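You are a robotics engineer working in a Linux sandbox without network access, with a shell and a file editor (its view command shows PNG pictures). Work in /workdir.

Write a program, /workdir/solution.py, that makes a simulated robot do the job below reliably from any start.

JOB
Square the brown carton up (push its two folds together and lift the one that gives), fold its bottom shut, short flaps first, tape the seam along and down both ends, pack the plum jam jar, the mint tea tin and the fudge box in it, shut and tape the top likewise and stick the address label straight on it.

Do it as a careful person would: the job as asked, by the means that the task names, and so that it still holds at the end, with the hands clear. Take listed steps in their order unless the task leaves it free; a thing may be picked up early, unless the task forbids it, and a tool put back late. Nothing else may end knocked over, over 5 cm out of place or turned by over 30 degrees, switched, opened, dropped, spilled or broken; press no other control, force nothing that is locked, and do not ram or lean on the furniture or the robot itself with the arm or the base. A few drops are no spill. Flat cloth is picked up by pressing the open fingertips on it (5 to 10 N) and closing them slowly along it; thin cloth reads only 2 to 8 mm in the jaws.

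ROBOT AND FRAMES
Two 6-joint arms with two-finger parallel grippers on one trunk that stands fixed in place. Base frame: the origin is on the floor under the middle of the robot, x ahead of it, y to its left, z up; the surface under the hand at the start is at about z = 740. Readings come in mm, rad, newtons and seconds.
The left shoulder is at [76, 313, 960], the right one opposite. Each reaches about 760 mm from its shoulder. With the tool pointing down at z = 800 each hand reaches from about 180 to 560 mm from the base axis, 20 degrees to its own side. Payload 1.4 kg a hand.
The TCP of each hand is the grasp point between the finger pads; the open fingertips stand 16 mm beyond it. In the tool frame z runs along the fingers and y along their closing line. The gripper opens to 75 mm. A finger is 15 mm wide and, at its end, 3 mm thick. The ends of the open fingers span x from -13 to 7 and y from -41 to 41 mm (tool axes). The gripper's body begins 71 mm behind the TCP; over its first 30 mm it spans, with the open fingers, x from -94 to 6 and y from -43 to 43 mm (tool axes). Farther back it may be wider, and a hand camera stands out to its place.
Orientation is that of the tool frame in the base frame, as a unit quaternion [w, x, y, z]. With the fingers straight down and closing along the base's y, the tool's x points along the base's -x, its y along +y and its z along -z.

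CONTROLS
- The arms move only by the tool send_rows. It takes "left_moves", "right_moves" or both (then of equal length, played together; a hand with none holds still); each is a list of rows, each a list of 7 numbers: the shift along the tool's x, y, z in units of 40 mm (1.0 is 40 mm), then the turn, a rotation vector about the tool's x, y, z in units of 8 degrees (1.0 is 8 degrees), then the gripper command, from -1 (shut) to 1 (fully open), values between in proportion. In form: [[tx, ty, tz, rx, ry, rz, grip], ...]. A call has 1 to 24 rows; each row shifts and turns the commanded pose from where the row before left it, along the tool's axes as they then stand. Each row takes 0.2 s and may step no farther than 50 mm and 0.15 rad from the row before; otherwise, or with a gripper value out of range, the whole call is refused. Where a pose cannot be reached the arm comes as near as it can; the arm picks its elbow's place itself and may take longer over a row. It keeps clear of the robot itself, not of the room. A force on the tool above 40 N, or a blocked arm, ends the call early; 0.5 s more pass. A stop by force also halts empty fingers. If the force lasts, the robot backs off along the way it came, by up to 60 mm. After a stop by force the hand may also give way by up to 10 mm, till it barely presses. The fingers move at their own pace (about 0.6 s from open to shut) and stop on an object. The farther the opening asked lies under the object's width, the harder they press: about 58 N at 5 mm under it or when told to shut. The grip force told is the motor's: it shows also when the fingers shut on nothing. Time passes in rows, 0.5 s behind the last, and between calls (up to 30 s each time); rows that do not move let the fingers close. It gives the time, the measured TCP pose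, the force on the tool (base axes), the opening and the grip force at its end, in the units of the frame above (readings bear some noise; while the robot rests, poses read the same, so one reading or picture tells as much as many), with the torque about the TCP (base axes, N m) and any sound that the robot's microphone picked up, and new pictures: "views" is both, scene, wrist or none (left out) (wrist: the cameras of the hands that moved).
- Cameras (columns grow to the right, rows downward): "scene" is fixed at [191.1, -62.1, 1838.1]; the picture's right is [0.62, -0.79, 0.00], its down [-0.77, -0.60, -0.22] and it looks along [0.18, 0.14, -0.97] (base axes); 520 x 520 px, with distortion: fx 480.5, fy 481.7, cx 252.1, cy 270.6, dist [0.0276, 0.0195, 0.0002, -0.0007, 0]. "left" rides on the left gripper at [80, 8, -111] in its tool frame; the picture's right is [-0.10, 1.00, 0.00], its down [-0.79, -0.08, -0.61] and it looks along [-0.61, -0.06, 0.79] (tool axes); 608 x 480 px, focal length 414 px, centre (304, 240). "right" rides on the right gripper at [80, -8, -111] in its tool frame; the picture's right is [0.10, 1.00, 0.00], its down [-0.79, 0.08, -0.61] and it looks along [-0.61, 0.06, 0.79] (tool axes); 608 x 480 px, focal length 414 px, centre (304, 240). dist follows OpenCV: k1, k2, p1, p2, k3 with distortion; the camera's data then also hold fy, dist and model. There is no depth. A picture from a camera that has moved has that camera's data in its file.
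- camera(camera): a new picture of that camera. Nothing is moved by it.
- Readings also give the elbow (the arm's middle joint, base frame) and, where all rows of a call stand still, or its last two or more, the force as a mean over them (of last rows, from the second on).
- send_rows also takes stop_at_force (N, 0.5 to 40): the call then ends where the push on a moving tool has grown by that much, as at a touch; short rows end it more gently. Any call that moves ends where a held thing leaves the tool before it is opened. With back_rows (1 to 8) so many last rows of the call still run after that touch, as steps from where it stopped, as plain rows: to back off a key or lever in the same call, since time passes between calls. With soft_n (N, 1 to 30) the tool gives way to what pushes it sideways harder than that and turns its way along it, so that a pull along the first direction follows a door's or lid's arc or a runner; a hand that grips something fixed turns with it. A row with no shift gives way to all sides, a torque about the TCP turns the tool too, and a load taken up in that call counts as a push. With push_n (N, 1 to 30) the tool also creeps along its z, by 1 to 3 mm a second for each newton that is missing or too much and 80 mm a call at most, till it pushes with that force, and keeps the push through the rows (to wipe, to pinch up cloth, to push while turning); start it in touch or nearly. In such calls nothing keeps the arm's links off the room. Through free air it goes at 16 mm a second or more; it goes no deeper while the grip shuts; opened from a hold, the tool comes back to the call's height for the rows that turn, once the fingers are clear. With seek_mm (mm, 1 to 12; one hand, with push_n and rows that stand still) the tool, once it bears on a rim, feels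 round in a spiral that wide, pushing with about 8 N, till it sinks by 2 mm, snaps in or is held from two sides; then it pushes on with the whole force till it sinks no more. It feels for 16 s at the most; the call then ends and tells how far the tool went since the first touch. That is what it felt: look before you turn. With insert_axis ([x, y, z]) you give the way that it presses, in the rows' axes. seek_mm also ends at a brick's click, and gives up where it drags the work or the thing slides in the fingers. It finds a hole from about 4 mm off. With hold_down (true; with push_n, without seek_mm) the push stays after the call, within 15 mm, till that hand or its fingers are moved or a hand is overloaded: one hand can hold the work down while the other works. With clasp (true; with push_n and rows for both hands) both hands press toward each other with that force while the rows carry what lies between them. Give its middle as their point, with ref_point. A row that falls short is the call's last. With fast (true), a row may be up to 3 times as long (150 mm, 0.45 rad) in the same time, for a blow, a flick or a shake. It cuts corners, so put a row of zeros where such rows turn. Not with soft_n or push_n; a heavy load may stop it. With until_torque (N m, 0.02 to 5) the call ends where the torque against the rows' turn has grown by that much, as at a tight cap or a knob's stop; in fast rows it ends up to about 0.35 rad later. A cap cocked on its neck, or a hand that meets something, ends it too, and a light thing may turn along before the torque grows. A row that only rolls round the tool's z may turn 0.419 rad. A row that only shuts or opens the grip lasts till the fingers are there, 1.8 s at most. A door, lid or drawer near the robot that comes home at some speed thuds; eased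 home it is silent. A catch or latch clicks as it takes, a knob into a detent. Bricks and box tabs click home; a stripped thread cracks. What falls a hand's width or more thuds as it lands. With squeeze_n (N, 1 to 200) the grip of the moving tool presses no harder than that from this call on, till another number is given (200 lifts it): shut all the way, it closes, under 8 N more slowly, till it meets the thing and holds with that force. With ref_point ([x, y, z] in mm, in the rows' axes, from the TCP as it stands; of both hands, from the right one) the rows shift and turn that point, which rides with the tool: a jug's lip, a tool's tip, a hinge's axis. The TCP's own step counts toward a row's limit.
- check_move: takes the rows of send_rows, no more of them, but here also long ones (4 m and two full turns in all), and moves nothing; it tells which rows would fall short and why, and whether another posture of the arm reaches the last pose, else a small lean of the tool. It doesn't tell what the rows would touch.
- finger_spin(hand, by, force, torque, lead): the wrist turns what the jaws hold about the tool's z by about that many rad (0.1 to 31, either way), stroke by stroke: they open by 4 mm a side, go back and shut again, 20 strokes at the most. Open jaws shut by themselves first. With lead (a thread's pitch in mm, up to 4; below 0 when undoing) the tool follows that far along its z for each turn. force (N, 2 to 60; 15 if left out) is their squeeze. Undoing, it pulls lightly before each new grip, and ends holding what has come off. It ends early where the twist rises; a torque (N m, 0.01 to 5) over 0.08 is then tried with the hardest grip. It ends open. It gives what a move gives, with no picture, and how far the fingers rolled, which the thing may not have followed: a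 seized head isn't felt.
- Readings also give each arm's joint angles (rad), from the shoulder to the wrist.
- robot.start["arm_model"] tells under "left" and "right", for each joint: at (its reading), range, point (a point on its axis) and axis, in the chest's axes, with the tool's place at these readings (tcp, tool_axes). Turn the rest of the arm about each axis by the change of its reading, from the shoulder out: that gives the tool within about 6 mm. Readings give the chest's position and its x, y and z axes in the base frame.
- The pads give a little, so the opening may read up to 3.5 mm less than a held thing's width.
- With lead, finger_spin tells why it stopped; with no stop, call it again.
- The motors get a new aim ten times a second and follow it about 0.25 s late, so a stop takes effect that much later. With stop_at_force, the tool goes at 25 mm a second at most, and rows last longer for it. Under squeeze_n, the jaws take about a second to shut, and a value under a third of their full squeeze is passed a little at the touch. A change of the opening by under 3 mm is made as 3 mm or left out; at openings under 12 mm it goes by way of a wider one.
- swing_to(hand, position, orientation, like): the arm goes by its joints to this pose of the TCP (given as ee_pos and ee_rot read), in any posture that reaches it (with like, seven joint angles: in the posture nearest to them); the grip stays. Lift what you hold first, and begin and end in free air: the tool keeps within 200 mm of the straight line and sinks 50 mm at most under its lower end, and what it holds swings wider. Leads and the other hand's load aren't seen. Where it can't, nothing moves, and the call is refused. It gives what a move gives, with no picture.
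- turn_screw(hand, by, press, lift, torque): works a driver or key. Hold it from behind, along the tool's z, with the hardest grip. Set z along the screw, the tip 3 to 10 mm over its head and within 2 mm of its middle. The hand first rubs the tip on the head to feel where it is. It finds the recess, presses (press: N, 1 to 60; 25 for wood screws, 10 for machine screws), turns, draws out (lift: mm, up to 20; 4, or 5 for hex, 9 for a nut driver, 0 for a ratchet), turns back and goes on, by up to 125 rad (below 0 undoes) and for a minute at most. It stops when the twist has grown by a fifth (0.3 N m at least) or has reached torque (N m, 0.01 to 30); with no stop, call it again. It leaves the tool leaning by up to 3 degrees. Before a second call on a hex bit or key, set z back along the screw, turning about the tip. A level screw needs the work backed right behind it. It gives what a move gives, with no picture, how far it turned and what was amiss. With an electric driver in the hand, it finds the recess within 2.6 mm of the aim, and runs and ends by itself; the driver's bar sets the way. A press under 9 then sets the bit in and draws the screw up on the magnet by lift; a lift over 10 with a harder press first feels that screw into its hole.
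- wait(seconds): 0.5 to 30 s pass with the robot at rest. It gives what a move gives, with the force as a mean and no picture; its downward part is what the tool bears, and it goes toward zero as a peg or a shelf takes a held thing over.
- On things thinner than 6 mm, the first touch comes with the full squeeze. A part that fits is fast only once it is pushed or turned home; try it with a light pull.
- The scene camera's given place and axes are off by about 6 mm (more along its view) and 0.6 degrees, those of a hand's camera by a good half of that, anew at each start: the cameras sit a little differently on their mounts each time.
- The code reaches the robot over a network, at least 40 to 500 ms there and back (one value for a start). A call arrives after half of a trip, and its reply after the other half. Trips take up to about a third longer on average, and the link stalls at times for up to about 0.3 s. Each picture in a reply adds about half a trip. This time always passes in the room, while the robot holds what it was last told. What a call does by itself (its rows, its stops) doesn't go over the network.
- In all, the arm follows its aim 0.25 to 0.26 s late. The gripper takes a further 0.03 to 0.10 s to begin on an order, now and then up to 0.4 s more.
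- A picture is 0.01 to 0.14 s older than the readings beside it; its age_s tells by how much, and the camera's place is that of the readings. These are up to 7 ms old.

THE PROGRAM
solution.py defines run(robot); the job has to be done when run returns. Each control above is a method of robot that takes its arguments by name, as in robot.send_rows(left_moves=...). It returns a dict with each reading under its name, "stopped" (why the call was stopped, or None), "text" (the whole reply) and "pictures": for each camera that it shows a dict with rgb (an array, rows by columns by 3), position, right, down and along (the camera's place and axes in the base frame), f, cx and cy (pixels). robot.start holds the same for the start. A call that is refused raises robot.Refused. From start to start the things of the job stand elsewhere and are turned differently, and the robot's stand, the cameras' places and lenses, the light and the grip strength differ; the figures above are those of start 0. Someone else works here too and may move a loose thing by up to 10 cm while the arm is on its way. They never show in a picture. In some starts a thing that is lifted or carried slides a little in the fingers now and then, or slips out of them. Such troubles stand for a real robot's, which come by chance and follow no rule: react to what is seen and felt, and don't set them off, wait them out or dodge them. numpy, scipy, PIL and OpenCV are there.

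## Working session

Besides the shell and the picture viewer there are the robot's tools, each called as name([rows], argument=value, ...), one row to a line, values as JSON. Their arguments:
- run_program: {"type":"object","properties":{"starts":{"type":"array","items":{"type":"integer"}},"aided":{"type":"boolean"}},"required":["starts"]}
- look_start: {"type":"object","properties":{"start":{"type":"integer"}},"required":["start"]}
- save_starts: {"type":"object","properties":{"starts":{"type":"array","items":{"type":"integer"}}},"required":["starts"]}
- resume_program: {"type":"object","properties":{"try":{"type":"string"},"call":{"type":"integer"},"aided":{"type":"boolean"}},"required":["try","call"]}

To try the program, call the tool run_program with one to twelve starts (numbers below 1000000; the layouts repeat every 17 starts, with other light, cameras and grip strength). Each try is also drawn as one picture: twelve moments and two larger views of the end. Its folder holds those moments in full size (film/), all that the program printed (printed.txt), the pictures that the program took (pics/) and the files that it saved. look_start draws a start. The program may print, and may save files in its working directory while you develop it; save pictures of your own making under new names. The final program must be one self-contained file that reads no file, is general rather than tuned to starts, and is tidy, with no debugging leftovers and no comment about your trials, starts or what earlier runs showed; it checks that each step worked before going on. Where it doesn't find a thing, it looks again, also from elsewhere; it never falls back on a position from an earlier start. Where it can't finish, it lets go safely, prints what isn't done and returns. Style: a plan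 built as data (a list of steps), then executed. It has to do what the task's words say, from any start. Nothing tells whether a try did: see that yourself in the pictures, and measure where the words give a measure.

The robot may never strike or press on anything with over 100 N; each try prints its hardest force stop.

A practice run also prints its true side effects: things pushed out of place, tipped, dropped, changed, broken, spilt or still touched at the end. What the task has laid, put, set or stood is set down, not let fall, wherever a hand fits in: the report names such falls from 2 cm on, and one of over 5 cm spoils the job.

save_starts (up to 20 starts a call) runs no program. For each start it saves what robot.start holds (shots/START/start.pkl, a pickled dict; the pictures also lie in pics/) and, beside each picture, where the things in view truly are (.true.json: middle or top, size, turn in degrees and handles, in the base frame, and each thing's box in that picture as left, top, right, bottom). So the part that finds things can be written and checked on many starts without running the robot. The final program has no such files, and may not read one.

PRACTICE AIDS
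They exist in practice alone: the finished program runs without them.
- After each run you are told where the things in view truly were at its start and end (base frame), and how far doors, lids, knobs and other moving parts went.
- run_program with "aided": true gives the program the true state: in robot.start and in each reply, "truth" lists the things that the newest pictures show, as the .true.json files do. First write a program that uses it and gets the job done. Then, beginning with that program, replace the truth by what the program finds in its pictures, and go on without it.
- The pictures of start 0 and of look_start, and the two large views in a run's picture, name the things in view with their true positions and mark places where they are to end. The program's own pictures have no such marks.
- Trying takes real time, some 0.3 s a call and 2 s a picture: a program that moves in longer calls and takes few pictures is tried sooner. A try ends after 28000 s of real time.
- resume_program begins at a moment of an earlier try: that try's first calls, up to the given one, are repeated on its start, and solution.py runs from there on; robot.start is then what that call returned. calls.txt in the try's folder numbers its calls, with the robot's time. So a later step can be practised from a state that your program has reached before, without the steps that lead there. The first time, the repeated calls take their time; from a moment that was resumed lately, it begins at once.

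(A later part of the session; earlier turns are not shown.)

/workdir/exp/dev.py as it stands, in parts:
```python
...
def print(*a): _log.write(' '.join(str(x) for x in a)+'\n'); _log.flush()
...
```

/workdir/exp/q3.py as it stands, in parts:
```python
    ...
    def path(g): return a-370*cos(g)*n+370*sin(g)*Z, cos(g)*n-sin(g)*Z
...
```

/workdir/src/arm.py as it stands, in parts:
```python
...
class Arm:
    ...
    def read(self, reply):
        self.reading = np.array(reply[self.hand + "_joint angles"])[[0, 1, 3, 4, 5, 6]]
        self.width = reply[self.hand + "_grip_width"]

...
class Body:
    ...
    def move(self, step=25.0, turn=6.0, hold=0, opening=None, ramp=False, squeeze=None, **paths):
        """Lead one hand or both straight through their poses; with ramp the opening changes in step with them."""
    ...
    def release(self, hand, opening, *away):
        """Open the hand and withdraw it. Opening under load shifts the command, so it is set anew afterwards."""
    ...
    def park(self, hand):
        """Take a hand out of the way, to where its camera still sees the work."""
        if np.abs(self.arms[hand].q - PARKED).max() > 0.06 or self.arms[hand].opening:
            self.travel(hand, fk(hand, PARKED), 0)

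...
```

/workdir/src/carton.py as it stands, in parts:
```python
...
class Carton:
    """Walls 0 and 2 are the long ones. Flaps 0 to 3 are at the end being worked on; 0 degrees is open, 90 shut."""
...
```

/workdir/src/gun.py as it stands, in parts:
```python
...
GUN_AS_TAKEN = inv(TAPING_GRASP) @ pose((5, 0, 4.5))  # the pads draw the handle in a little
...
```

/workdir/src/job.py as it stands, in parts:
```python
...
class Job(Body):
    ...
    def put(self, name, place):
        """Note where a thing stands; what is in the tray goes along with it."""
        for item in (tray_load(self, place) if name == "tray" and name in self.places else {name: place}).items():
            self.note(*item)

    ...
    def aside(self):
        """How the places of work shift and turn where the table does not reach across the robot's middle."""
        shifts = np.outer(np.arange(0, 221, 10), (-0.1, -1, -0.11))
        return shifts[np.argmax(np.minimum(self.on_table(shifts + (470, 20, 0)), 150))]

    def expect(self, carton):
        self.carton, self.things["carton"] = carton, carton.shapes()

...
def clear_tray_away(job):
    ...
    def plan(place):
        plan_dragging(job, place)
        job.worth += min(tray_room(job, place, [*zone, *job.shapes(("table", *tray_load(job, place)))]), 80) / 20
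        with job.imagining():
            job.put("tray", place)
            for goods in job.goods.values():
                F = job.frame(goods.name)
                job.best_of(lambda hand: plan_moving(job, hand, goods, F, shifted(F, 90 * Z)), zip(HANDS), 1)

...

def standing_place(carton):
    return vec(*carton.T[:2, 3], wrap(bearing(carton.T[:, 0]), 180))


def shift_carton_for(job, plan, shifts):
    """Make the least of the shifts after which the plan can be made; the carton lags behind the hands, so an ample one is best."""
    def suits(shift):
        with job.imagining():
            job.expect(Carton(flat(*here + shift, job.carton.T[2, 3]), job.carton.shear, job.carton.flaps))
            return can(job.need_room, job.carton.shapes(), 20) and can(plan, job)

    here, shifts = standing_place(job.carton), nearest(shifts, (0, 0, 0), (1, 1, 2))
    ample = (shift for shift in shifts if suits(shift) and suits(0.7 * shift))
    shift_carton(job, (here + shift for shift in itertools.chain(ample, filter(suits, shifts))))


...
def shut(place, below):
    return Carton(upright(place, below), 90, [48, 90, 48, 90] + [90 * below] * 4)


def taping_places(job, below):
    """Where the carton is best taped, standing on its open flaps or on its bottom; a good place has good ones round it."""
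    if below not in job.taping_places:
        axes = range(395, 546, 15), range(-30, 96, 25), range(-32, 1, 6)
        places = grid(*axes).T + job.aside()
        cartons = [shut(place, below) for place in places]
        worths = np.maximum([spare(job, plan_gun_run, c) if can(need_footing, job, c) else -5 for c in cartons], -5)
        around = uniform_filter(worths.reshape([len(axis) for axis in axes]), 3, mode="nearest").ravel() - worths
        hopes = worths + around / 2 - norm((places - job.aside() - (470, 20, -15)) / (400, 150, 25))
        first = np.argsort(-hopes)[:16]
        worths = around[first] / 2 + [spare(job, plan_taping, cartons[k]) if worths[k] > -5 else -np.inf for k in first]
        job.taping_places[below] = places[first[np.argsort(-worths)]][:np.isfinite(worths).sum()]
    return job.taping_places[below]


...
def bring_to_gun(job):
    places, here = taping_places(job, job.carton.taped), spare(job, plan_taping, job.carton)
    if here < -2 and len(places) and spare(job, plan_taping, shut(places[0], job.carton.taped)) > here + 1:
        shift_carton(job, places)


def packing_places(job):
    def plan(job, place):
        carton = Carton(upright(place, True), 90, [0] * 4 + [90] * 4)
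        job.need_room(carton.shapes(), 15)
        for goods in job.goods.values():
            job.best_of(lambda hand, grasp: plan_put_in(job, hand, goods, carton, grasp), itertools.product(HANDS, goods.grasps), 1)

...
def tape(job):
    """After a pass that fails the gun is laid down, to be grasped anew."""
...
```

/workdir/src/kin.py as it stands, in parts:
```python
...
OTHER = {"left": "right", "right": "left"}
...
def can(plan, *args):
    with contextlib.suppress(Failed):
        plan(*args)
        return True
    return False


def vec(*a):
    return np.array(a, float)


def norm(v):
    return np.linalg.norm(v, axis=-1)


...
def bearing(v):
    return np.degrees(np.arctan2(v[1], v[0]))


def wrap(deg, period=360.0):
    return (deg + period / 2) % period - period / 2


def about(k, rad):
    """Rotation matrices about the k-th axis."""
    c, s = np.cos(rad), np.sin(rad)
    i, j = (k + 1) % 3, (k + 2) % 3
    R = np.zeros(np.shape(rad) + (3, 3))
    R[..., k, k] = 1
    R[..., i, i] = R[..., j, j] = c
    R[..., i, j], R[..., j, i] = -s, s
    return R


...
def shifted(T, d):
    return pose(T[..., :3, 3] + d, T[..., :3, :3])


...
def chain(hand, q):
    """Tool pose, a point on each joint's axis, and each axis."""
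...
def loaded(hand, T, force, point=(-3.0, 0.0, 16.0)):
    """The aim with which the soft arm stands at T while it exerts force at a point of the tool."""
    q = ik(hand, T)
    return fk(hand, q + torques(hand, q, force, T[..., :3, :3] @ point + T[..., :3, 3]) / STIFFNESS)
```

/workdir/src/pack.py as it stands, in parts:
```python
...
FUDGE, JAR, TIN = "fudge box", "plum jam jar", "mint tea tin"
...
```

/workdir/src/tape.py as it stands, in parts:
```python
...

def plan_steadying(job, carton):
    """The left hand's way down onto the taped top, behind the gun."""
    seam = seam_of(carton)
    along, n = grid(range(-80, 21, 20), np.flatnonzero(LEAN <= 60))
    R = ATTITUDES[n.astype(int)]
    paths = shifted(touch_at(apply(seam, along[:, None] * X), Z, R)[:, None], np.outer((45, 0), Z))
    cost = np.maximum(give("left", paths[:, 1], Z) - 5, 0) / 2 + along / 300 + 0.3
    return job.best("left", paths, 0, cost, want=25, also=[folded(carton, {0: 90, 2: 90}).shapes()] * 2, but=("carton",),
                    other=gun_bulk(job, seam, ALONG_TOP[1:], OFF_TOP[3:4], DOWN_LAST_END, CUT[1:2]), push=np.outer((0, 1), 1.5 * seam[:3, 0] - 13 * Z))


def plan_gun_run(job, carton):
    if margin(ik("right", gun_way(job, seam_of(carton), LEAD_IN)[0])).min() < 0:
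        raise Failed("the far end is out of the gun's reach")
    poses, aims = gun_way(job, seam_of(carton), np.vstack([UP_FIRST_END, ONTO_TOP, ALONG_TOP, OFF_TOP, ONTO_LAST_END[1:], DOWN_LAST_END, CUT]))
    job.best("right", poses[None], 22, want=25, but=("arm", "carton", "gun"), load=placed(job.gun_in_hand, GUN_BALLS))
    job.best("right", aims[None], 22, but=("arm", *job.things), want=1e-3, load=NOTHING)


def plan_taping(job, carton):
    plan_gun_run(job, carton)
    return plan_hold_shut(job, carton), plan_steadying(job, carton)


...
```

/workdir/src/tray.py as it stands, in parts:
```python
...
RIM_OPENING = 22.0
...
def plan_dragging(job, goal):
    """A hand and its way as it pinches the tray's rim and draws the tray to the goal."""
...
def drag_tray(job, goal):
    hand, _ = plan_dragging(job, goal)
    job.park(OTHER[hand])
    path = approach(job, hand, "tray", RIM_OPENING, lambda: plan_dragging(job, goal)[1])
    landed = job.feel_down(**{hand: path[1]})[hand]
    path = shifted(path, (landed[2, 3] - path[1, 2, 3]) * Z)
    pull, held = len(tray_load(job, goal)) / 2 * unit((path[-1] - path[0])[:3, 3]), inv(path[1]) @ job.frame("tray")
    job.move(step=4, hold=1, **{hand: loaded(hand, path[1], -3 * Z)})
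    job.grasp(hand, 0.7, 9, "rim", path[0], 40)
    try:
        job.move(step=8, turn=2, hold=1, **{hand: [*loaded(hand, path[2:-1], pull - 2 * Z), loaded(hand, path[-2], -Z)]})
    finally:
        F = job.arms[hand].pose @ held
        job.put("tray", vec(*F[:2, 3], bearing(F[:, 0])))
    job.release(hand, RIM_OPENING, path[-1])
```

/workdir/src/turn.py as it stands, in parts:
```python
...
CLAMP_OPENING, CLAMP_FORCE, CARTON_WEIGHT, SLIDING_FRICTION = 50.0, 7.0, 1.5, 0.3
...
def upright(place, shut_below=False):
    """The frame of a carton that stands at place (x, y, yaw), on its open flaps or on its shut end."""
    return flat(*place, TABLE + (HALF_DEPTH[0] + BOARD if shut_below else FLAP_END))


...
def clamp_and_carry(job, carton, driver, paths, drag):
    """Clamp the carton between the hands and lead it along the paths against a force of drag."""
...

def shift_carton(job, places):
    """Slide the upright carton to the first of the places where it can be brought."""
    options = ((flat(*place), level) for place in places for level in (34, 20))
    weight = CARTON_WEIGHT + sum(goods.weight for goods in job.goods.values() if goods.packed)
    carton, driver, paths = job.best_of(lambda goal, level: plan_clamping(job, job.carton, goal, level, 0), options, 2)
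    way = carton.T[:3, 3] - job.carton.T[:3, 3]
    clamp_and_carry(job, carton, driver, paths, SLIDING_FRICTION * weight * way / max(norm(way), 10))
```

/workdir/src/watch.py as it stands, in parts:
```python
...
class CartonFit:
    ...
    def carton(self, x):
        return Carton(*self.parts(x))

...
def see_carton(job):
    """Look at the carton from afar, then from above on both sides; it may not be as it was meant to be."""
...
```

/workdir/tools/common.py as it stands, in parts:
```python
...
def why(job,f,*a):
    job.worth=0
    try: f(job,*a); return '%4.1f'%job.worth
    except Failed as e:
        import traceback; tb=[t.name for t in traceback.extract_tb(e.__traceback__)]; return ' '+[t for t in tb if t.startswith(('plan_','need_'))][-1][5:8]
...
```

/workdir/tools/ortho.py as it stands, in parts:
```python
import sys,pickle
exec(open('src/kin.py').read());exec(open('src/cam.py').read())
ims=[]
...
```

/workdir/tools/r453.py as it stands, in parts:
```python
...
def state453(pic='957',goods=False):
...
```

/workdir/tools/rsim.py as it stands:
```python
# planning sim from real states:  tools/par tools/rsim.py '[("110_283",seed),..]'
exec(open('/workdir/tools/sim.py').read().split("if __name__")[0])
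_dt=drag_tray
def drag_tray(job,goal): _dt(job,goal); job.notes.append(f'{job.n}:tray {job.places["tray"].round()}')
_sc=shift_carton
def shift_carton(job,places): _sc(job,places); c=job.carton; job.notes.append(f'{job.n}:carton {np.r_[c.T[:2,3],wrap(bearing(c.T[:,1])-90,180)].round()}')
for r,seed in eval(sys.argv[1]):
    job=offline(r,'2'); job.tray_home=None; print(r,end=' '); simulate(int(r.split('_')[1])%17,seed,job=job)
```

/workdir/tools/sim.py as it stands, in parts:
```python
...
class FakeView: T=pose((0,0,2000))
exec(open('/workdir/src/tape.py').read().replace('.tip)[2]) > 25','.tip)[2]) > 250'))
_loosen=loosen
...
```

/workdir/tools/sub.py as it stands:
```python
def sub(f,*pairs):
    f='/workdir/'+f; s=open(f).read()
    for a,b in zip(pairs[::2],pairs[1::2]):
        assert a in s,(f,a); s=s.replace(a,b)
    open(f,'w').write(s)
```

```bash
cd /workdir && cp -r src old/src_0350 && python3 - <<'E'
exec(open('tools/sub.py').read().split("if __name__")[0])
sub('src/tray.py','''    try:
        job.move(step=8, turn=2, hold=1, **{hand: [*loaded(hand, path[2:-1], pull - 2 * Z), loaded(hand, path[-2], -Z)]})
    finally:
        F = job.arms[hand].pose @ held
        job.put("tray", vec(*F[:2, 3], bearing(F[:, 0])))
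    job.release(hand, RIM_OPENING, path[-1])
''','''    with contextlib.suppress(Failed):  # the look that follows tells how far the tray has come
        job.move(step=8, turn=2, hold=1, **{hand: loaded(hand, path[2:-1], pull - 2 * Z)})
        lag = np.clip((path[-2] - arm.pose)[:3, 3], -30, 30) * (1, 1, 0)
        job.move(step=5, hold=1, **{hand: loaded(hand, shifted(path[-2], lag), pull - 2 * Z)})
    job.move(step=8, hold=1, **{hand: loaded(hand, arm.pose, -Z)})
    F = arm.pose @ held
    job.put("tray", vec(*F[:2, 3], bearing(F[:, 0])))
    job.release(hand, RIM_OPENING, shifted(arm.pose, 60 * Z))
''','''    hand, _ = plan_dragging(job, goal)
    job.park(OTHER[hand])
''','''    """The soft arm lags behind its aim, so at last it aims beyond the goal by as much."""
    hand, _ = plan_dragging(job, goal)
    arm = job.arms[hand]
    job.park(OTHER[hand])
''')
sub('src/turn.py','''def shift_carton(job, places):
    """Slide the upright carton to the first of the places where it can be brought."""
''','''def standing_place(carton):
    return vec(*carton.T[:2, 3], wrap(bearing(carton.T[:, 0]), 180))


def push_carton(job, places):
    """Slide the upright carton to the first of the places where it can be brought; gives that place."""
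''','''    clamp_and_carry(job, carton, driver, paths, SLIDING_FRICTION * weight * way / max(norm(way), 10))
''','''    clamp_and_carry(job, carton, driver, paths, SLIDING_FRICTION * weight * way / max(norm(way), 10))
    return standing_place(carton)


def shift_carton(job, places, plan):
    """The soft arms leave the carton short of its place; till the plan can be made, they aim beyond it by what is missing."""
    place, beyond = push_carton(job, places), 0
    for _ in range(2):
        see_carton(job)
        missing = wrap(place - standing_place(job.carton), vec(9e3, 9e3, 180))
        if can(plan, job) or norm(missing * (1, 1, 2)) < 8:
            return
        beyond = np.clip(beyond + missing, -16, 16)
        push_carton(job, place + np.outer((1, 0.6, 0.3), beyond))
''')
sub('src/job.py','''def standing_place(carton):
    return vec(*carton.T[:2, 3], wrap(bearing(carton.T[:, 0]), 180))


''','','''itertools.chain(ample, filter(suits, shifts))))''','''itertools.chain(ample, filter(suits, shifts))), plan)''',
'''        shift_carton(job, places)
''','''        shift_carton(job, places, lambda job: plan_taping(job, job.carton))
''','''            job.put("tray", place)
            for goods''','''            job.put("tray", place)
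            job.expect(open_end_up(vec(470, 20, -18) + job.aside()))
            for goods''','''        carton = Carton(upright(place, True), 90, [0] * 4 + [90] * 4)
''','''        carton = open_end_up(place)
''','''def taping_places(job, below):''','''def open_end_up(place):
    return Carton(upright(place, True), 90, [0] * 4 + [90] * 4)


def taping_places(job, below):''')
E
sed -n '/^def drag_tray/,$p' src/tray.py; grep -n "9e3" src/*.py; grep -n "shift_carton\|standing_place" src/*.py tools/rsim.py exp/*.py | cut -c1-150; sed -n '/^def see_carton/,/^def /p' src/watch.py
```

```text
def drag_tray(job, goal):
    """The soft arm lags behind its aim, so at last it aims beyond the goal by as much."""
    hand, _ = plan_dragging(job, goal)
    arm = job.arms[hand]
    job.park(OTHER[hand])
    path = approach(job, hand, "tray", RIM_OPENING, lambda: plan_dragging(job, goal)[1])
    landed = job.feel_down(**{hand: path[1]})[hand]
    path = shifted(path, (landed[2, 3] - path[1, 2, 3]) * Z)
    pull, held = len(tray_load(job, goal)) / 2 * unit((path[-1] - path[0])[:3, 3]), inv(path[1]) @ job.frame("tray")
    job.move(step=4, hold=1, **{hand: loaded(hand, path[1], -3 * Z)})
    job.grasp(hand, 0.7, 9, "rim", path[0], 40)
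    with contextlib.suppress(Failed):  # the look that follows tells how far the tray has come
        job.move(step=8, turn=2, hold=1, **{hand: loaded(hand, path[2:-1], pull - 2 * Z)})
        lag = np.clip((path[-2] - arm.pose)[:3, 3], -30, 30) * (1, 1, 0)
        job.move(step=5, hold=1, **{hand: loaded(hand, shifted(path[-2], lag), pull - 2 * Z)})
    job.move(step=8, hold=1, **{hand: loaded(hand, arm.pose, -Z)})
    F = arm.pose @ held
    job.put("tray", vec(*F[:2, 3], bearing(F[:, 0])))
    job.release(hand, RIM_OPENING, shifted(arm.pose, 60 * Z))
src/gun.py:61:    stops = start + nearest(grid(range(-200, 201, 40), range(-200, 201, 40), range(-90, 91, 30)).T, wrap(goal - start, vec(9e3, 9e3, 360)) / 2)
src/tray.py:10:    shift = flat(*start + wrap(place - start, vec(9e3, 9e3, 180))) @ inv(flat(*start))
src/tray.py:26:        places = tray_load(job, start + share * wrap(goal - start, vec(9e3, 9e3, 180)))
src/turn.py:158:        missing = wrap(place - standing_place(job.carton), vec(9e3, 9e3, 180))
src/watch.py:84:            taken = cdist(view.project(points[seen]), view.project(np.vstack([others[in_sight(view, others, covers)], 9e3 * Z]))).min(1) < 2.5
src/job.py:113:def shift_carton_for(job, plan, shifts):
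src/job.py:120:    here, shifts = standing_place(job.carton), nearest(shifts, (0, 0, 0), (1, 1, 2))
src/job.py:122:    shift_carton(job, (here + shift for shift in itertools.chain(ample, filter(suits, shifts))), plan)
src/job.py:128:        back = taping_places(job, job.carton.taped)[:6] - standing_place(job.carton)
src/job.py:130:        shift_carton_for(job, plan, shifts[norm(shifts * (1, 1, 2)) > 20])
src/job.py:140:        shift_carton_for(job, plan, grid(range(-160, 41, 20), range(-160, 161, 20), range(-45, 46, 15)).T)
src/job.py:238:        shift_carton(job, places, lambda job: plan_taping(job, job.carton))
src/turn.py:139:def standing_place(carton):
src/turn.py:150:    return standing_place(carton)
src/turn.py:153:def shift_carton(job, places, plan):
src/turn.py:158:        missing = wrap(place - standing_place(job.carton), vec(9e3, 9e3, 180))
tools/rsim.py:5:_sc=shift_carton
tools/rsim.py:6:def shift_carton(job,places): _sc(job,places); c=job.carton; job.notes.append(f'{job.n}:carton {np.r_[c.T[:2,3],wrap(bearing(c.T[:,1])
exp/k3.py:3:    shift_carton(job,[(490,35,-18)],6.5); after(job,job.carton); true_goods(job); mark(job,'shifted')
exp/l3.py:11:    shift_carton(job,[(410,20,15),(430,20,10),(430,20,0)],6.5); after(job,job.carton); job.park('right')
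def see_carton(job):
    """Look at the carton from afar, then from above on both sides; it may not be as it was meant to be."""
    if job.seen is job.carton and job.seen_at == job.moves:
        return
    clear_hands(job)
    free = [hand for hand in HANDS if not job.arms[hand].holds]
    views = [job.look(camera) for camera in ("scene", *free)]
    guesses, options = guesses_at(job), []
    for reach in (30, 70):
        if not any(option[2] > 0.75 for option in options):
            options += [(guess, *CartonFit(views, guess).roughly(reach)) for guess in guesses]
    guess, carton, _ = max(options, key=lambda option: option[2])
    job.expect(carton)
    middle = corners(carton).mean(0)
    for hand in free:
        with contextlib.suppress(Failed):
            views.append(job.look_at(hand, middle, 430, bearing(middle - arm_base(hand)) + 15 * SIDE[hand], 55))
    fits = [CartonFit(views, guess, carton).closely()]
    if fits[0][1] < 0.25:
        fits += [CartonFit(views, guess, CartonFit(views, guess).roughly(70)[0]).closely() for guess in guesses]
    carton, score = max(fits, key=lambda fit: fit[1])
    if score < 0.18:
        job.expect(guesses[0])
        raise Failed("the carton does not stand as it should")
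    job.expect(carton)
    job.seen, job.seen_at, job.views = carton, job.moves, views


def tape_shows(job):
```

```bash
cd /workdir && cat > /tmp/a.py <<'E'
exec(open('/workdir/tools/r453.py').read().split("if __name__")[0])
S=open('/workdir/src/tape.py').read(); S=S[S.index('def plan_steadying'):S.index('def plan_gun_run')]
V={'base':S,'lean70':S.replace('LEAN <= 60','LEAN <= 70'),'along60':S.replace('range(-80, 21, 20)','range(-80, 61, 20)'),'-100':S.replace('range(-80, 21, 20)','range(-95, 21, 15)')}
job=state453(); job.taping_places={}; job.gun_in_hand=GUN_AS_TAKEN
job.put('tray',vec(647,-289,-37.5))
for n in (FUDGE,JAR,TIN): job.things.pop(n,None)
for k in eval(sys.argv[1]):
    exec(V[k])
    print(k,*[why(job,plan_steadying,shut(p,True)) for p in ((473,-88,-42),(458,-100,-33),(440,-110,-42),(485,-110,-42),(440,-110,-48),(470,-110,-48),(424,-140,-40),(460,50,-15))])
E
tools/par /tmp/a.py '["base","lean70","along60","-100"]'
```

```text
base  ste -1.5 -2.3  ste  ste  ste -1.7 -0.1
along60  ste -1.5 -2.3  ste  ste  ste -1.7 -0.1
lean70  ste -1.5 -2.0  ste  ste  ste -1.7 -0.1
-100  ste -1.5 -2.1  ste  ste  ste -1.7 -0.1
```

```bash
cd /workdir && python3 - <<'E'
exec(open('tools/sub.py').read().split("if __name__")[0])
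sub('src/kin.py','''def about(k, rad):''','''def shift_to(goal, start, period=180.0):
    """From one place (x, y, yaw) to another, by the least turn."""
    return wrap(goal - start, vec(9e3, 9e3, period))


def about(k, rad):''')
sub('src/gun.py','wrap(goal - start, vec(9e3, 9e3, 360))','shift_to(goal, start, 360)')
sub('src/tray.py','wrap(place - start, vec(9e3, 9e3, 180))','shift_to(place, start)','wrap(goal - start, vec(9e3, 9e3, 180))','shift_to(goal, start)')
sub('src/turn.py','wrap(place - standing_place(job.carton), vec(9e3, 9e3, 180))','shift_to(place, standing_place(job.carton))')
sub('tools/rsim.py','def shift_carton(job,places): _sc(job,places);','def shift_carton(job,places,plan): _sc(job,places,plan);')
E
cat >> exp/aid.py <<'E'
_push=push_carton
def push_carton(job,places):
    a=standing_place(job.carton); r=_push(job,places); print('     push',a.round(),'->',r.round()); return r
_drag=drag_tray
def drag_tray(job,goal):
    _drag(job,goal); print('     tray goal',goal.round(),'at',job.places['tray'].round())
E
tools/b exp/all.py; time timeout 330 tools/par tools/rsim.py '[("121_436",0),("121_438",0)]'
```

```text
121_436 L11/0 ok 117s 2:tray [664 -344 -39]; 32:carton [325 -125 -79]; 33:tray [588 -117 -82]
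121_438 L13/0 ok 106s 2:tray [654 -348 -35]; 32:carton [308 -244 -68]; 33:tray [534 -121 -49]
real	1m57.525s
user	3m31.505s
sys	0m7.941s
```

run_program(starts=[453,470,487,504,521,472,489,506], aided=true)

```text
start 453: the program ran to its end; ended at 2247 s after 918 calls; force stops 0; side effects: none; picture: runs/123_start453/film.png
truly, at the start (base frame, mm): plum jam jar middle [564.0, -176.0, 778.0], turned 98.0 degrees; brown carton inside top [219.0, -169.0, 818.0], turned -111.0 degrees; mint tea tin middle [550.0, -72.0, 779.0], turned 98.0 degrees; fudge box middle [641.0, -111.0, 764.0], turned 100.0 degrees; address label middle [87.0, -529.0, 815.0], turned -142.0 degrees; brown carton back top flap middle [289.0, -357.0, 751.0], turned to 0.0 degrees (shut 90.0, open 0.0); brown carton back wall middle [207.0, -325.0, 751.0], turned to 178.0 degrees (shut 90.0, open 0.0); carton leaflet middle [398.0, -612.0, 873.0], turned -143.0 degrees; brown carton back bottom flap middle [124.0, -292.0, 751.0], turned to 0.0 degrees (shut 90.0, open 0.0); brown carton front top flap middle [344.0, -217.0, 742.0], turned to 0.0 degrees (shut 90.0, open 0.0); label feeder middle [103.0, -549.0, 777.0], turned -142.0 degrees; brown carton left top flap middle [353.0, -183.0, 748.0], turned to 0.0 degrees (shut 90.0, open 0.0); brown carton left wall middle [274.0, -152.0, 748.0], turned to 2.0 degrees (shut 90.0, open 0.0); brown carton front bottom flap middle [178.0, -153.0, 742.0], turned to 0.0 degrees (shut 90.0, open 0.0); brown carton left bottom flap middle [194.0, -121.0, 748.0], turned to 0.0 degrees (shut 90.0, open 0.0)
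truly, at the end (base frame, mm): brown carton middle [420.0, -120.0, 792.0], turned -69.0 degrees; address label middle [337.0, -149.0, 845.0], turned -70.0 degrees; brown carton back top flap middle [314.0, -165.0, 843.0], turned to 90.3 degrees (shut 90.0, open 0.0); brown carton right top flap middle [374.0, -219.0, 839.0], turned to 89.9 degrees (shut 90.0, open 0.0); brown carton back wall middle [278.0, -178.0, 792.0], turned to 91.9 degrees (shut 90.0, open 0.0); brown carton front top flap middle [384.0, -133.0, 843.0], turned to 90.3 degrees (shut 90.0, open 0.0); brown carton left top flap middle [324.0, -80.0, 839.0], turned to 89.9 degrees (shut 90.0, open 0.0); brown carton left wall middle [310.0, -45.0, 792.0], turned to 88.1 degrees (shut 90.0, open 0.0); brown carton right wall middle [388.0, -254.0, 792.0], turned to 88.1 degrees (shut 90.0, open 0.0); gift tray middle [592.0, -120.0, 746.0], turned 96.0 degrees; label feeder middle [103.0, -549.0, 777.0], turned -142.0 degrees; carton leaflet middle [398.0, -612.0, 873.0], turned -143.0 degrees
truly, parts that move: brown carton back top flap turns from 90 (shut) to 0 (open) degrees: 0 at the start, -5 to 90.3 on the way, 90.3 at the end; brown carton back wall turns from 90 (shut) to 0 (open) degrees: 178 at the start, 45 to 178 on the way, 91.9 at the end; brown carton back bottom flap turns from 90 (shut) to 0 (open) degrees: 0 at the start, -11.7 to 90.3 on the way, 90 at the end; brown carton front top flap turns from 90 (shut) to 0 (open) degrees: 0 at the start, 0 to 90.3 on the way, 90.3 at the end; brown carton left top flap turns from 90 (shut) to 0 (open) degrees: 0 at the start, 0 to 162.4 on the way, 89.9 at the end; brown carton left wall turns from 90 (shut) to 0 (open) degrees: 2 at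 the start, 2 to 135 on the way, 88.1 at the end; brown carton front bottom flap turns from 90 (shut) to 0 (open) degrees: 0 at the start, 0 to 90.3 on the way, 90 at the end; brown carton left bottom flap turns from 90 (shut) to 0 (open) degrees: 0 at the start, 0 to 105.8 on the way, 89.7 at the end

start 470: the program ran to its end; ended at 1429 s after 553 calls; force stops 0; side effects: pk tray was pushed out of place; picture: runs/123_start470/film.png
truly, at the start (base frame, mm): brown carton middle [261.0, -185.0, 742.0], turned -111.0 degrees; plum jam jar middle [564.0, -176.0, 778.0], turned 98.0 degrees; brown carton inside top [219.0, -169.0, 818.0], turned -111.0 degrees; mint tea tin middle [550.0, -72.0, 779.0], turned 98.0 degrees; fudge box middle [641.0, -111.0, 764.0], turned 100.0 degrees; address label middle [87.0, -529.0, 815.0], turned -142.0 degrees; brown carton back top flap middle [289.0, -357.0, 751.0], turned to 0.0 degrees (shut 90.0, open 0.0); brown carton back wall middle [207.0, -325.0, 751.0], turned to 178.0 degrees (shut 90.0, open 0.0); carton leaflet middle [398.0, -612.0, 873.0], turned -143.0 degrees; brown carton back bottom flap middle [124.0, -292.0, 751.0], turned to 0.0 degrees (shut 90.0, open 0.0); label feeder middle [103.0, -549.0, 777.0], turned -142.0 degrees; brown carton front top flap middle [344.0, -217.0, 742.0], turned to 0.0 degrees (shut 90.0, open 0.0); brown carton left top flap middle [353.0, -183.0, 748.0], turned to 0.0 degrees (shut 90.0, open 0.0); brown carton left wall middle [274.0, -152.0, 748.0], turned to 2.0 degrees (shut 90.0, open 0.0); brown carton front bottom flap middle [178.0, -153.0, 742.0], turned to 0.0 degrees (shut 90.0, open 0.0); brown carton left bottom flap middle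 [194.0, -121.0, 748.0], turned to 0.0 degrees (shut 90.0, open 0.0)
truly, at the end (base frame, mm): brown carton middle [569.0, -121.0, 792.0], turned -83.0 degrees; plum jam jar middle [699.0, -364.0, 778.0], turned 149.0 degrees; mint tea tin middle [610.0, -310.0, 779.0], turned 149.0 degrees; fudge box middle [696.0, -263.0, 764.0], turned 151.0 degrees; address label middle [87.0, -529.0, 815.0], turned -142.0 degrees; brown carton back top flap middle [412.0, -143.0, 881.0], turned to -7.6 degrees (shut 90.0, open 0.0); brown carton right top flap middle [507.0, -242.0, 877.0], turned to -0.0 degrees (shut 90.0, open 0.0); brown carton right wall middle [506.0, -243.0, 792.0], turned to 88.8 degrees (shut 90.0, open 0.0); brown carton back wall middle [417.0, -142.0, 792.0], turned to 91.2 degrees (shut 90.0, open 0.0); carton leaflet middle [398.0, -612.0, 873.0], turned -143.0 degrees; brown carton front top flap middle [570.0, -121.0, 881.0], turned to -1.4 degrees (shut 90.0, open 0.0); label feeder middle [103.0, -549.0, 777.0], turned -142.0 degrees; brown carton right bottom flap middle [501.0, -205.0, 746.0], turned to 89.9 degrees (shut 90.0, open 0.0); brown carton left top flap middle [479.0, -20.0, 877.0], turned to -1.4 degrees (shut 90.0, open 0.0); brown carton back bottom flap middle [455.0, -138.0, 742.0], turned to 90.2 degrees (shut 90.0, open 0.0)
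truly, parts that move: brown carton back top flap turns from 90 (shut) to 0 (open) degrees: 0 at the start, -20.8 to 6.2 on the way, -7.6 at the end; brown carton back wall turns from 90 (shut) to 0 (open) degrees: 178 at the start, 45 to 178 on the way, 91.2 at the end; brown carton back bottom flap turns from 90 (shut) to 0 (open) degrees: 0 at the start, -12 to 90.3 on the way, 90.2 at the end; brown carton front top flap turns from 90 (shut) to 0 (open) degrees: 0 at the start, -2.9 to 2.4 on the way, -1.4 at the end; brown carton left top flap turns from 90 (shut) to 0 (open) degrees: 0 at the start, -5.8 to 3 on the way, -1.4 at the end; brown carton left wall turns from 90 (shut) to 0 (open) degrees: 2 at the start, 2 to 135 on the way, 88.8 at the end; brown carton front bottom flap turns from 90 (shut) to 0 (open) degrees: 0 at the start, 0 to 90.3 on the way, 90.2 at the end; brown carton left bottom flap turns from 90 (shut) to 0 (open) degrees: 0 at the start, 0 to 105.8 on the way, 89.9 at the end

start 487: the program ran to its end; ended at 2196 s after 865 calls; force stops 0; side effects: pk tray was pushed out of place; picture: runs/123_start487/film.png
truly, at the start (base frame, mm): brown carton middle [261.0, -185.0, 742.0], turned -111.0 degrees; plum jam jar middle [564.0, -176.0, 778.0], turned 98.0 degrees; brown carton inside top [219.0, -169.0, 818.0], turned -111.0 degrees; mint tea tin middle [550.0, -72.0, 779.0], turned 98.0 degrees; fudge box middle [641.0, -110.0, 764.0], turned 100.0 degrees; address label middle [87.0, -529.0, 815.0], turned -142.0 degrees; brown carton back top flap middle [290.0, -357.0, 751.0], turned to 0.0 degrees (shut 90.0, open 0.0); brown carton back wall middle [207.0, -324.0, 751.0], turned to 178.0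 degrees (shut 90.0, open 0.0); brown carton back bottom flap middle [124.0, -292.0, 751.0], turned to 0.0 degrees (shut 90.0, open 0.0); brown carton front top flap middle [344.0, -217.0, 742.0], turned to 0.0 degrees (shut 90.0, open 0.0); brown carton left top flap middle [353.0, -183.0, 748.0], turned to 0.0 degrees (shut 90.0, open 0.0); brown carton left wall middle [274.0, -152.0, 748.0], turned to 2.0 degrees (shut 90.0, open 0.0); brown carton front bottom flap middle [178.0, -153.0, 742.0], turned to 0.0 degrees (shut 90.0, open 0.0); label feeder middle [103.0, -549.0, 777.0], turned -142.0 degrees; brown carton left bottom flap middle [194.0, -121.0, 748.0], turned to 0.0 degrees (shut 90.0, open 0.0); carton leaflet middle [398.0, -612.0, 873.0], turned -143.0 degrees
truly, at the end (base frame, mm): brown carton middle [387.0, -11.0, 866.0], turned 133.0 degrees; plum jam jar middle [693.0, -393.0, 778.0], turned 142.0 degrees; brown carton inside top [330.0, -63.0, 911.0], turned 133.0 degrees; mint tea tin middle [610.0, -329.0, 779.0], turned 142.0 degrees; fudge box middle [701.0, -293.0, 764.0], turned 144.0 degrees; address label middle [87.0, -529.0, 815.0], turned -142.0 degrees; brown carton back bottom flap middle [295.0, -98.0, 944.0], turned to 45.4 degrees (shut 90.0, open 0.0); brown carton left bottom flap middle [381.0, -118.0, 915.0], turned to 86.8 degrees (shut 90.0, open 0.0); brown carton back wall middle [275.0, -116.0, 866.0], turned to 89.8 degrees (shut 90.0, open 0.0); brown carton left wall middle [407.0, -145.0, 866.0], turned to 90.2 degrees (shut 90.0, open 0.0); brown carton front bottom flap middle [365.0, -31.0, 941.0], turned to 51.3 degrees (shut 90.0, open 0.0); brown carton right bottom flap middle [281.0, -9.0, 914.0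], turned to 88.2 degrees (shut 90.0, open 0.0); brown carton left top flap middle [406.0, -145.0, 781.0], turned to 1.2 degrees (shut 90.0, open 0.0); brown carton back top flap middle [275.0, -116.0, 778.0], turned to 0.6 degrees (shut 90.0, open 0.0); carton leaflet middle [398.0, -613.0, 873.0], turned -143.0 degrees; brown carton right wall middle [254.0, 18.0, 866.0], turned to 90.2 degrees (shut 90.0, open 0.0)
truly, parts that move: brown carton back top flap turns from 90 (shut) to 0 (open) degrees: 0 at the start, -3.1 to 13.6 on the way, 0.6 at the end; brown carton back wall turns from 90 (shut) to 0 (open) degrees: 178 at the start, 45 to 178 on the way, 89.8 at the end; brown carton back bottom flap turns from 90 (shut) to 0 (open) degrees: 0 at the start, -11.4 to 90.3 on the way, 45.4 at the end; brown carton front top flap turns from 90 (shut) to 0 (open) degrees: 0 at the start, -21.7 to 1.6 on the way, -6.2 at the end; brown carton left top flap turns from 90 (shut) to 0 (open) degrees: 0 at the start, 0 to 2.2 on the way, 1.2 at the end; brown carton left wall turns from 90 (shut) to 0 (open) degrees: 2 at the start, 2 to 135 on the way, 90.2 at the end; brown carton front bottom flap turns from 90 (shut) to 0 (open) degrees: 0 at the start, -0.1 to 90.3 on the way, 51.3 at the end; brown carton left bottom flap turns from 90 (shut) to 0 (open) degrees: 0 at the start, 0 to 94.8 on the way, 86.8 at the end

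start 504: the program ran to its end; ended at 1936 s after 851 calls; force stops 0; side effects: none; picture: runs/123_start504/film.png
truly, at the start (base frame, mm): plum jam jar middle [564.0, -176.0, 778.0], turned 98.0 degrees; brown carton inside top [219.0, -169.0, 818.0], turned -111.0 degrees; mint tea tin middle [550.0, -72.0, 779.0], turned 98.0 degrees; fudge box middle [641.0, -111.0, 764.0], turned 100.0 degrees; address label middle [87.0, -529.0, 815.0], turned -142.0 degrees; brown carton back top flap middle [289.0, -357.0, 751.0], turned to 0.0 degrees (shut 90.0, open 0.0); brown carton back wall middle [207.0, -325.0, 751.0], turned to 178.0 degrees (shut 90.0, open 0.0); brown carton front top flap middle [344.0, -217.0, 742.0], turned to 0.0 degrees (shut 90.0, open 0.0); carton leaflet middle [398.0, -612.0, 873.0], turned -143.0 degrees; brown carton left top flap middle [353.0, -183.0, 748.0], turned to 0.0 degrees (shut 90.0, open 0.0); brown carton back bottom flap middle [124.0, -292.0, 751.0], turned to 0.0 degrees (shut 90.0, open 0.0); brown carton left wall middle [274.0, -152.0, 748.0], turned to 2.0 degrees (shut 90.0, open 0.0); label feeder middle [103.0, -549.0, 777.0], turned -142.0 degrees; brown carton front bottom flap middle [178.0, -153.0, 742.0], turned to 0.0 degrees (shut 90.0, open 0.0); brown carton left bottom flap middle [194.0, -121.0, 748.0], turned to 0.0 degrees (shut 90.0, open 0.0); gift tray middle [597.0, -117.0, 746.0], turned 98.0 degrees
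truly, at the end (base frame, mm): brown carton middle [411.0, -171.0, 792.0], turned -64.0 degrees; address label middle [338.0, -214.0, 845.0], turned -65.0 degrees; brown carton back top flap middle [309.0, -225.0, 843.0], turned to 90.2 degrees (shut 90.0, open 0.0); brown carton right top flap middle [375.0, -273.0, 839.0], turned to 89.9 degrees (shut 90.0, open 0.0); brown carton back wall middle [274.0, -241.0, 792.0], turned to 91.2 degrees (shut 90.0, open 0.0); brown carton left top flap middle [311.0, -140.0, 839.0], turned to 89.9 degrees (shut 90.0, open 0.0); brown carton front top flap middle [377.0, -188.0, 843.0], turned to 90.3 degrees (shut 90.0, open 0.0); brown carton left wall middle [293.0, -106.0, 792.0], turned to 88.8 degrees (shut 90.0, open 0.0); brown carton right wall middle [392.0, -307.0, 792.0], turned to 88.8 degrees (shut 90.0, open 0.0); label feeder middle [103.0, -549.0, 777.0], turned -142.0 degrees; carton leaflet middle [398.0, -612.0, 873.0], turned -143.0 degrees; gift tray middle [603.0, -125.0, 746.0], turned 96.0 degrees
truly, parts that move: brown carton back top flap turns from 90 (shut) to 0 (open) degrees: 0 at the start, -7.6 to 90.3 on the way, 90.2 at the end; brown carton back wall turns from 90 (shut) to 0 (open) degrees: 178 at the start, 45 to 178 on the way, 91.2 at the end; brown carton front top flap turns from 90 (shut) to 0 (open) degrees: 0 at the start, -0.3 to 90.3 on the way, 90.3 at the end; brown carton left top flap turns from 90 (shut) to 0 (open) degrees: 0 at the start, 0 to 162.3 on the way, 89.9 at the end; brown carton back bottom flap turns from 90 (shut) to 0 (open) degrees: 0 at the start, -12.2 to 90.3 on the way, 90 at the end; brown carton left wall turns from 90 (shut) to 0 (open) degrees: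 2 at the start, 2 to 135 on the way, 88.8 at the end; brown carton front bottom flap turns from 90 (shut) to 0 (open) degrees: 0 at the start, 0 to 90.3 on the way, 90 at the end; brown carton left bottom flap turns from 90 (shut) to 0 (open) degrees: 0 at the start, 0 to 105 on the way, 89.7 at the end

start 521: the program ran to its end; ended at 1885 s after 715 calls; force stops 0; side effects: pk tray was pushed out of place; picture: runs/123_start521/film.png
truly, at the start (base frame, mm): plum jam jar middle [564.0, -176.0, 778.0], turned 98.0 degrees; brown carton inside top [219.0, -169.0, 818.0], turned -111.0 degrees; mint tea tin middle [550.0, -72.0, 779.0], turned 98.0 degrees; fudge box middle [641.0, -110.0, 764.0], turned 100.0 degrees; address label middle [87.0, -529.0, 815.0], turned -142.0 degrees; brown carton back wall middle [207.0, -324.0, 751.0], turned to 178.0 degrees (shut 90.0, open 0.0); brown carton back top flap middle [290.0, -357.0, 751.0], turned to 0.0 degrees (shut 90.0, open 0.0); brown carton front top flap middle [344.0, -217.0, 742.0], turned to 0.0 degrees (shut 90.0, open 0.0); brown carton back bottom flap middle [124.0, -292.0, 751.0], turned to 0.0 degrees (shut 90.0, open 0.0); brown carton left top flap middle [353.0, -183.0, 748.0], turned to 0.0 degrees (shut 90.0, open 0.0); brown carton left wall middle [274.0, -152.0, 748.0], turned to 2.0 degrees (shut 90.0, open 0.0); brown carton left bottom flap middle [194.0, -121.0, 748.0], turned to 0.0 degrees (shut 90.0, open 0.0); label feeder middle [103.0, -549.0, 777.0], turned -142.0 degrees; carton leaflet middle [398.0, -612.0, 873.0], turned -143.0 degrees
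truly, at the end (base frame, mm): brown carton middle [663.0, -7.0, 792.0], turned -63.0 degrees; plum jam jar middle [706.0, -372.0, 778.0], turned 151.0 degrees; mint tea tin middle [615.0, -321.0, 779.0], turned 151.0 degrees; fudge box middle [699.0, -271.0, 764.0], turned 153.0 degrees; address label middle [87.0, -529.0, 815.0], turned -142.0 degrees; carton leaflet middle [398.0, -612.0, 873.0], turned -143.0 degrees; brown carton back top flap middle [528.0, -81.0, 881.0], turned to -1.2 degrees (shut 90.0, open 0.0); label feeder middle [103.0, -549.0, 777.0], turned -142.0 degrees; brown carton left top flap middle [544.0, 56.0, 877.0], turned to -1.3 degrees (shut 90.0, open 0.0)
truly, parts that move: brown carton back wall turns from 90 (shut) to 0 (open) degrees: 178 at the start, 45 to 178 on the way, 92 at the end; brown carton back top flap turns from 90 (shut) to 0 (open) degrees: 0 at the start, -10.8 to 18.6 on the way, -1.2 at the end; brown carton front top flap turns from 90 (shut) to 0 (open) degrees: 0 at the start, -3.5 to 6.3 on the way, -1.3 at the end; brown carton back bottom flap turns from 90 (shut) to 0 (open) degrees: 0 at the start, -11.8 to 90.3 on the way, 90.2 at the end; brown carton left top flap turns from 90 (shut) to 0 (open) degrees: 0 at the start, -9.7 to 3.5 on the way, -1.3 at the end; brown carton left wall turns from 90 (shut) to 0 (open) degrees: 2 at the start, 2 to 135 on the way, 88 at the end; brown carton left bottom flap turns from 90 (shut) to 0 (open) degrees: 0 at the start, 0 to 109.6 on the way, 89.9 at the end; brown carton front bottom flap turns from 90 (shut) to 0 (open) degrees: 0 at the start, 0 to 90.3 on the way, 90.2 at the end

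start 472: the program ran to its end; ended at 2712 s after 1182 calls; force stops 0; side effects: none; picture: runs/123_start472/film.png
truly, at the start (base frame, mm): plum jam jar middle [533.0, -53.0, 778.0], turned -49.0 degrees; brown carton inside top [212.0, -157.0, 818.0], turned -131.0 degrees; mint tea tin middle [602.0, -132.0, 779.0], turned -49.0 degrees; fudge box middle [505.0, -150.0, 764.0], turned -47.0 degrees; address label middle [59.0, -560.0, 815.0], turned -135.0 degrees; brown carton back top flap middle [213.0, -358.0, 751.0], turned to 0.0 degrees (shut 90.0, open 0.0); brown carton back wall middle [147.0, -299.0, 751.0], turned to 178.0 degrees (shut 90.0, open 0.0); brown carton front top flap middle [312.0, -245.0, 742.0], turned to 0.0 degrees (shut 90.0, open 0.0); brown carton left top flap middle [333.0, -216.0, 748.0], turned to 0.0 degrees (shut 90.0, open 0.0); brown carton left wall middle [269.0, -160.0, 748.0], turned to 2.0 degrees (shut 90.0, open 0.0); carton leaflet middle [424.0, -622.0, 873.0], turned -130.0 degrees; label feeder middle [77.0, -579.0, 777.0], turned -135.0 degrees; brown carton front bottom flap middle [179.0, -128.0, 742.0], turned to 0.0 degrees (shut 90.0, open 0.0); brown carton left bottom flap middle [205.0, -104.0, 748.0], turned to 0.0 degrees (shut 90.0, open 0.0)
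truly, at the end (base frame, mm): brown carton middle [377.0, -164.0, 792.0], turned -58.0 degrees; address label middle [305.0, -218.0, 845.0], turned -59.0 degrees; brown carton back top flap middle [281.0, -229.0, 843.0], turned to 90.2 degrees (shut 90.0, open 0.0); brown carton right top flap middle [351.0, -269.0, 839.0], turned to 89.9 degrees (shut 90.0, open 0.0); brown carton back wall middle [249.0, -249.0, 792.0], turned to 91.6 degrees (shut 90.0, open 0.0); brown carton left top flap middle [275.0, -143.0, 839.0], turned to 90.0 degrees (shut 90.0, open 0.0); brown carton front top flap middle [345.0, -184.0, 843.0], turned to 90.3 degrees (shut 90.0, open 0.0); brown carton left wall middle [253.0, -112.0, 792.0], turned to 88.4 degrees (shut 90.0, open 0.0); brown carton right wall middle [372.0, -301.0, 792.0], turned to 88.4 degrees (shut 90.0, open 0.0); label feeder middle [77.0, -579.0, 777.0], turned -135.0 degrees; gift tray middle [546.0, -130.0, 746.0], turned -52.0 degrees; carton leaflet middle [424.0, -622.0, 873.0], turned -130.0 degrees
truly, parts that move: brown carton back top flap turns from 90 (shut) to 0 (open) degrees: 0 at the start, -7.7 to 90.3 on the way, 90.2 at the end; brown carton back wall turns from 90 (shut) to 0 (open) degrees: 178 at the start, 45 to 178 on the way, 91.6 at the end; brown carton front top flap turns from 90 (shut) to 0 (open) degrees: 0 at the start, -3.3 to 90.3 on the way, 90.3 at the end; brown carton left top flap turns from 90 (shut) to 0 (open) degrees: 0 at the start, 0 to 162.7 on the way, 90 at the end; brown carton left wall turns from 90 (shut) to 0 (open) degrees: 2 at the start, 2 to 135 on the way, 88.4 at the end; brown carton front bottom flap turns from 90 (shut) to 0 (open) degrees: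 0 at the start, 0 to 90.3 on the way, 90 at the end; brown carton left bottom flap turns from 90 (shut) to 0 (open) degrees: 0 at the start, 0 to 109 on the way, 89.7 at the end; brown carton back bottom flap turns from 90 (shut) to 0 (open) degrees: 0 at the start, -11.9 to 90.3 on the way, 90 at the end

start 489: the program ran to its end; ended at 2183 s after 959 calls; force stops 0; side effects: none; picture: runs/123_start489/film.png
truly, at the start (base frame, mm): plum jam jar middle [533.0, -53.0, 778.0], turned -49.0 degrees; brown carton inside top [212.0, -157.0, 818.0], turned -131.0 degrees; mint tea tin middle [602.0, -132.0, 779.0], turned -49.0 degrees; fudge box middle [505.0, -150.0, 764.0], turned -47.0 degrees; address label middle [59.0, -560.0, 815.0], turned -135.0 degrees; brown carton back top flap middle [213.0, -358.0, 751.0], turned to 0.0 degrees (shut 90.0, open 0.0); brown carton back wall middle [147.0, -299.0, 751.0], turned to 178.0 degrees (shut 90.0, open 0.0); brown carton front top flap middle [312.0, -245.0, 742.0], turned to 0.0 degrees (shut 90.0, open 0.0); brown carton left top flap middle [333.0, -216.0, 748.0], turned to 0.0 degrees (shut 90.0, open 0.0); brown carton left wall middle [269.0, -160.0, 748.0], turned to 2.0 degrees (shut 90.0, open 0.0); brown carton front bottom flap middle [179.0, -128.0, 742.0], turned to 0.0 degrees (shut 90.0, open 0.0); brown carton left bottom flap middle [205.0, -104.0, 748.0], turned to 0.0 degrees (shut 90.0, open 0.0); label feeder middle [77.0, -579.0, 777.0], turned -135.0 degrees; carton leaflet middle [424.0, -622.0, 873.0], turned -130.0 degrees; gift tray middle [539.0, -120.0, 746.0], turned -49.0 degrees
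truly, at the end (base frame, mm): brown carton middle [382.0, -173.0, 792.0], turned -51.0 degrees; address label middle [314.0, -236.0, 845.0], turned -52.0 degrees; brown carton back top flap middle [291.0, -245.0, 843.0], turned to 90.2 degrees (shut 90.0, open 0.0); brown carton left top flap middle [276.0, -163.0, 839.0], turned to 90.0 degrees (shut 90.0, open 0.0); brown carton back wall middle [262.0, -269.0, 792.0], turned to 90.0 degrees (shut 90.0, open 0.0); brown carton right top flap middle [368.0, -278.0, 839.0], turned to 89.9 degrees (shut 90.0, open 0.0); brown carton front top flap middle [352.0, -197.0, 843.0], turned to 90.3 degrees (shut 90.0, open 0.0); brown carton left wall middle [252.0, -133.0, 792.0], turned to 90.0 degrees (shut 90.0, open 0.0); brown carton right wall middle [391.0, -308.0, 792.0], turned to 90.0 degrees (shut 90.0, open 0.0); brown carton left bottom flap middle [276.0, -163.0, 745.0], turned to 89.7 degrees (shut 90.0, open 0.0); gift tray middle [539.0, -131.0, 746.0], turned -51.0 degrees; label feeder middle [78.0, -579.0, 777.0], turned -135.0 degrees; carton leaflet middle [424.0, -622.0, 873.0], turned -130.0 degrees
truly, parts that move: brown carton back top flap turns from 90 (shut) to 0 (open) degrees: 0 at the start, -3 to 90.3 on the way, 90.2 at the end; brown carton back wall turns from 90 (shut) to 0 (open) degrees: 178 at the start, 45 to 178 on the way, 90 at the end; brown carton front top flap turns from 90 (shut) to 0 (open) degrees: 0 at the start, -0.5 to 90.3 on the way, 90.3 at the end; brown carton left top flap turns from 90 (shut) to 0 (open) degrees: 0 at the start, 0 to 165.6 on the way, 90 at the end; brown carton left wall turns from 90 (shut) to 0 (open) degrees: 2 at the start, 2 to 135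 on the way, 90 at the end; brown carton front bottom flap turns from 90 (shut) to 0 (open) degrees: 0 at the start, 0 to 90.3 on the way, 90 at the end; brown carton left bottom flap turns from 90 (shut) to 0 (open) degrees: 0 at the start, 0 to 109.8 on the way, 89.7 at the end; brown carton back bottom flap turns from 90 (shut) to 0 (open) degrees: 0 at the start, -12.3 to 90.3 on the way, 90 at the end

start 506: the program ran to its end; ended at 2366 s after 960 calls; force stops 0; side effects: none; picture: runs/123_start506/film.png
truly, at the start (base frame, mm): plum jam jar middle [533.0, -53.0, 778.0], turned -49.0 degrees; brown carton inside top [212.0, -157.0, 818.0], turned -131.0 degrees; mint tea tin middle [602.0, -132.0, 779.0], turned -49.0 degrees; fudge box middle [505.0, -150.0, 764.0], turned -47.0 degrees; address label middle [59.0, -560.0, 815.0], turned -135.0 degrees; brown carton back top flap middle [213.0, -358.0, 751.0], turned to 0.0 degrees (shut 90.0, open 0.0); brown carton back wall middle [147.0, -299.0, 751.0], turned to 178.0 degrees (shut 90.0, open 0.0); brown carton front top flap middle [312.0, -245.0, 742.0], turned to 0.0 degrees (shut 90.0, open 0.0); brown carton left top flap middle [333.0, -216.0, 748.0], turned to 0.0 degrees (shut 90.0, open 0.0); brown carton left wall middle [269.0, -160.0, 748.0], turned to 2.0 degrees (shut 90.0, open 0.0); brown carton front bottom flap middle [179.0, -128.0, 742.0], turned to 0.0 degrees (shut 90.0, open 0.0); brown carton left bottom flap middle [205.0, -104.0, 748.0], turned to 0.0 degrees (shut 90.0, open 0.0); label feeder middle [77.0, -579.0, 777.0], turned -135.0 degrees; carton leaflet middle [424.0, -622.0, 873.0], turned -130.0 degrees; gift tray middle [539.0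, -120.0, 746.0], turned -49.0 degrees
truly, at the end (base frame, mm): brown carton middle [366.0, -188.0, 792.0], turned -47.0 degrees; address label middle [308.0, -253.0, 845.0], turned -47.0 degrees; brown carton back top flap middle [283.0, -269.0, 843.0], turned to 90.3 degrees (shut 90.0, open 0.0); brown carton left top flap middle [260.0, -187.0, 839.0], turned to 90.0 degrees (shut 90.0, open 0.0); brown carton back wall middle [255.0, -295.0, 792.0], turned to 91.0 degrees (shut 90.0, open 0.0); brown carton front top flap middle [338.0, -214.0, 843.0], turned to 90.2 degrees (shut 90.0, open 0.0); brown carton right top flap middle [360.0, -296.0, 839.0], turned to 89.9 degrees (shut 90.0, open 0.0); brown carton left wall middle [234.0, -160.0, 792.0], turned to 89.0 degrees (shut 90.0, open 0.0); brown carton right wall middle [387.0, -323.0, 792.0], turned to 89.0 degrees (shut 90.0, open 0.0); label feeder middle [77.0, -579.0, 777.0], turned -135.0 degrees; gift tray middle [544.0, -132.0, 746.0], turned -52.0 degrees; carton leaflet middle [424.0, -622.0, 873.0], turned -130.0 degrees
truly, parts that move: brown carton back top flap turns from 90 (shut) to 0 (open) degrees: 0 at the start, -3.5 to 90.3 on the way, 90.3 at the end; brown carton back wall turns from 90 (shut) to 0 (open) degrees: 178 at the start, 45 to 178 on the way, 91 at the end; brown carton front top flap turns from 90 (shut) to 0 (open) degrees: 0 at the start, -1.1 to 90.3 on the way, 90.2 at the end; brown carton left top flap turns from 90 (shut) to 0 (open) degrees: 0 at the start, 0 to 161.1 on the way, 90 at the end; brown carton left wall turns from 90 (shut) to 0 (open) degrees: 2 at the start, 2 to 135 on the way, 89 at the end; brown carton front bottom flap turns from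 90 (shut) to 0 (open) degrees: 0 at the start, 0 to 90.3 on the way, 90 at the end; brown carton left bottom flap turns from 90 (shut) to 0 (open) degrees: 0 at the start, 0 to 108.8 on the way, 89.7 at the end; brown carton back bottom flap turns from 90 (shut) to 0 (open) degrees: 0 at the start, -11.9 to 90.3 on the way, 90 at the end
```

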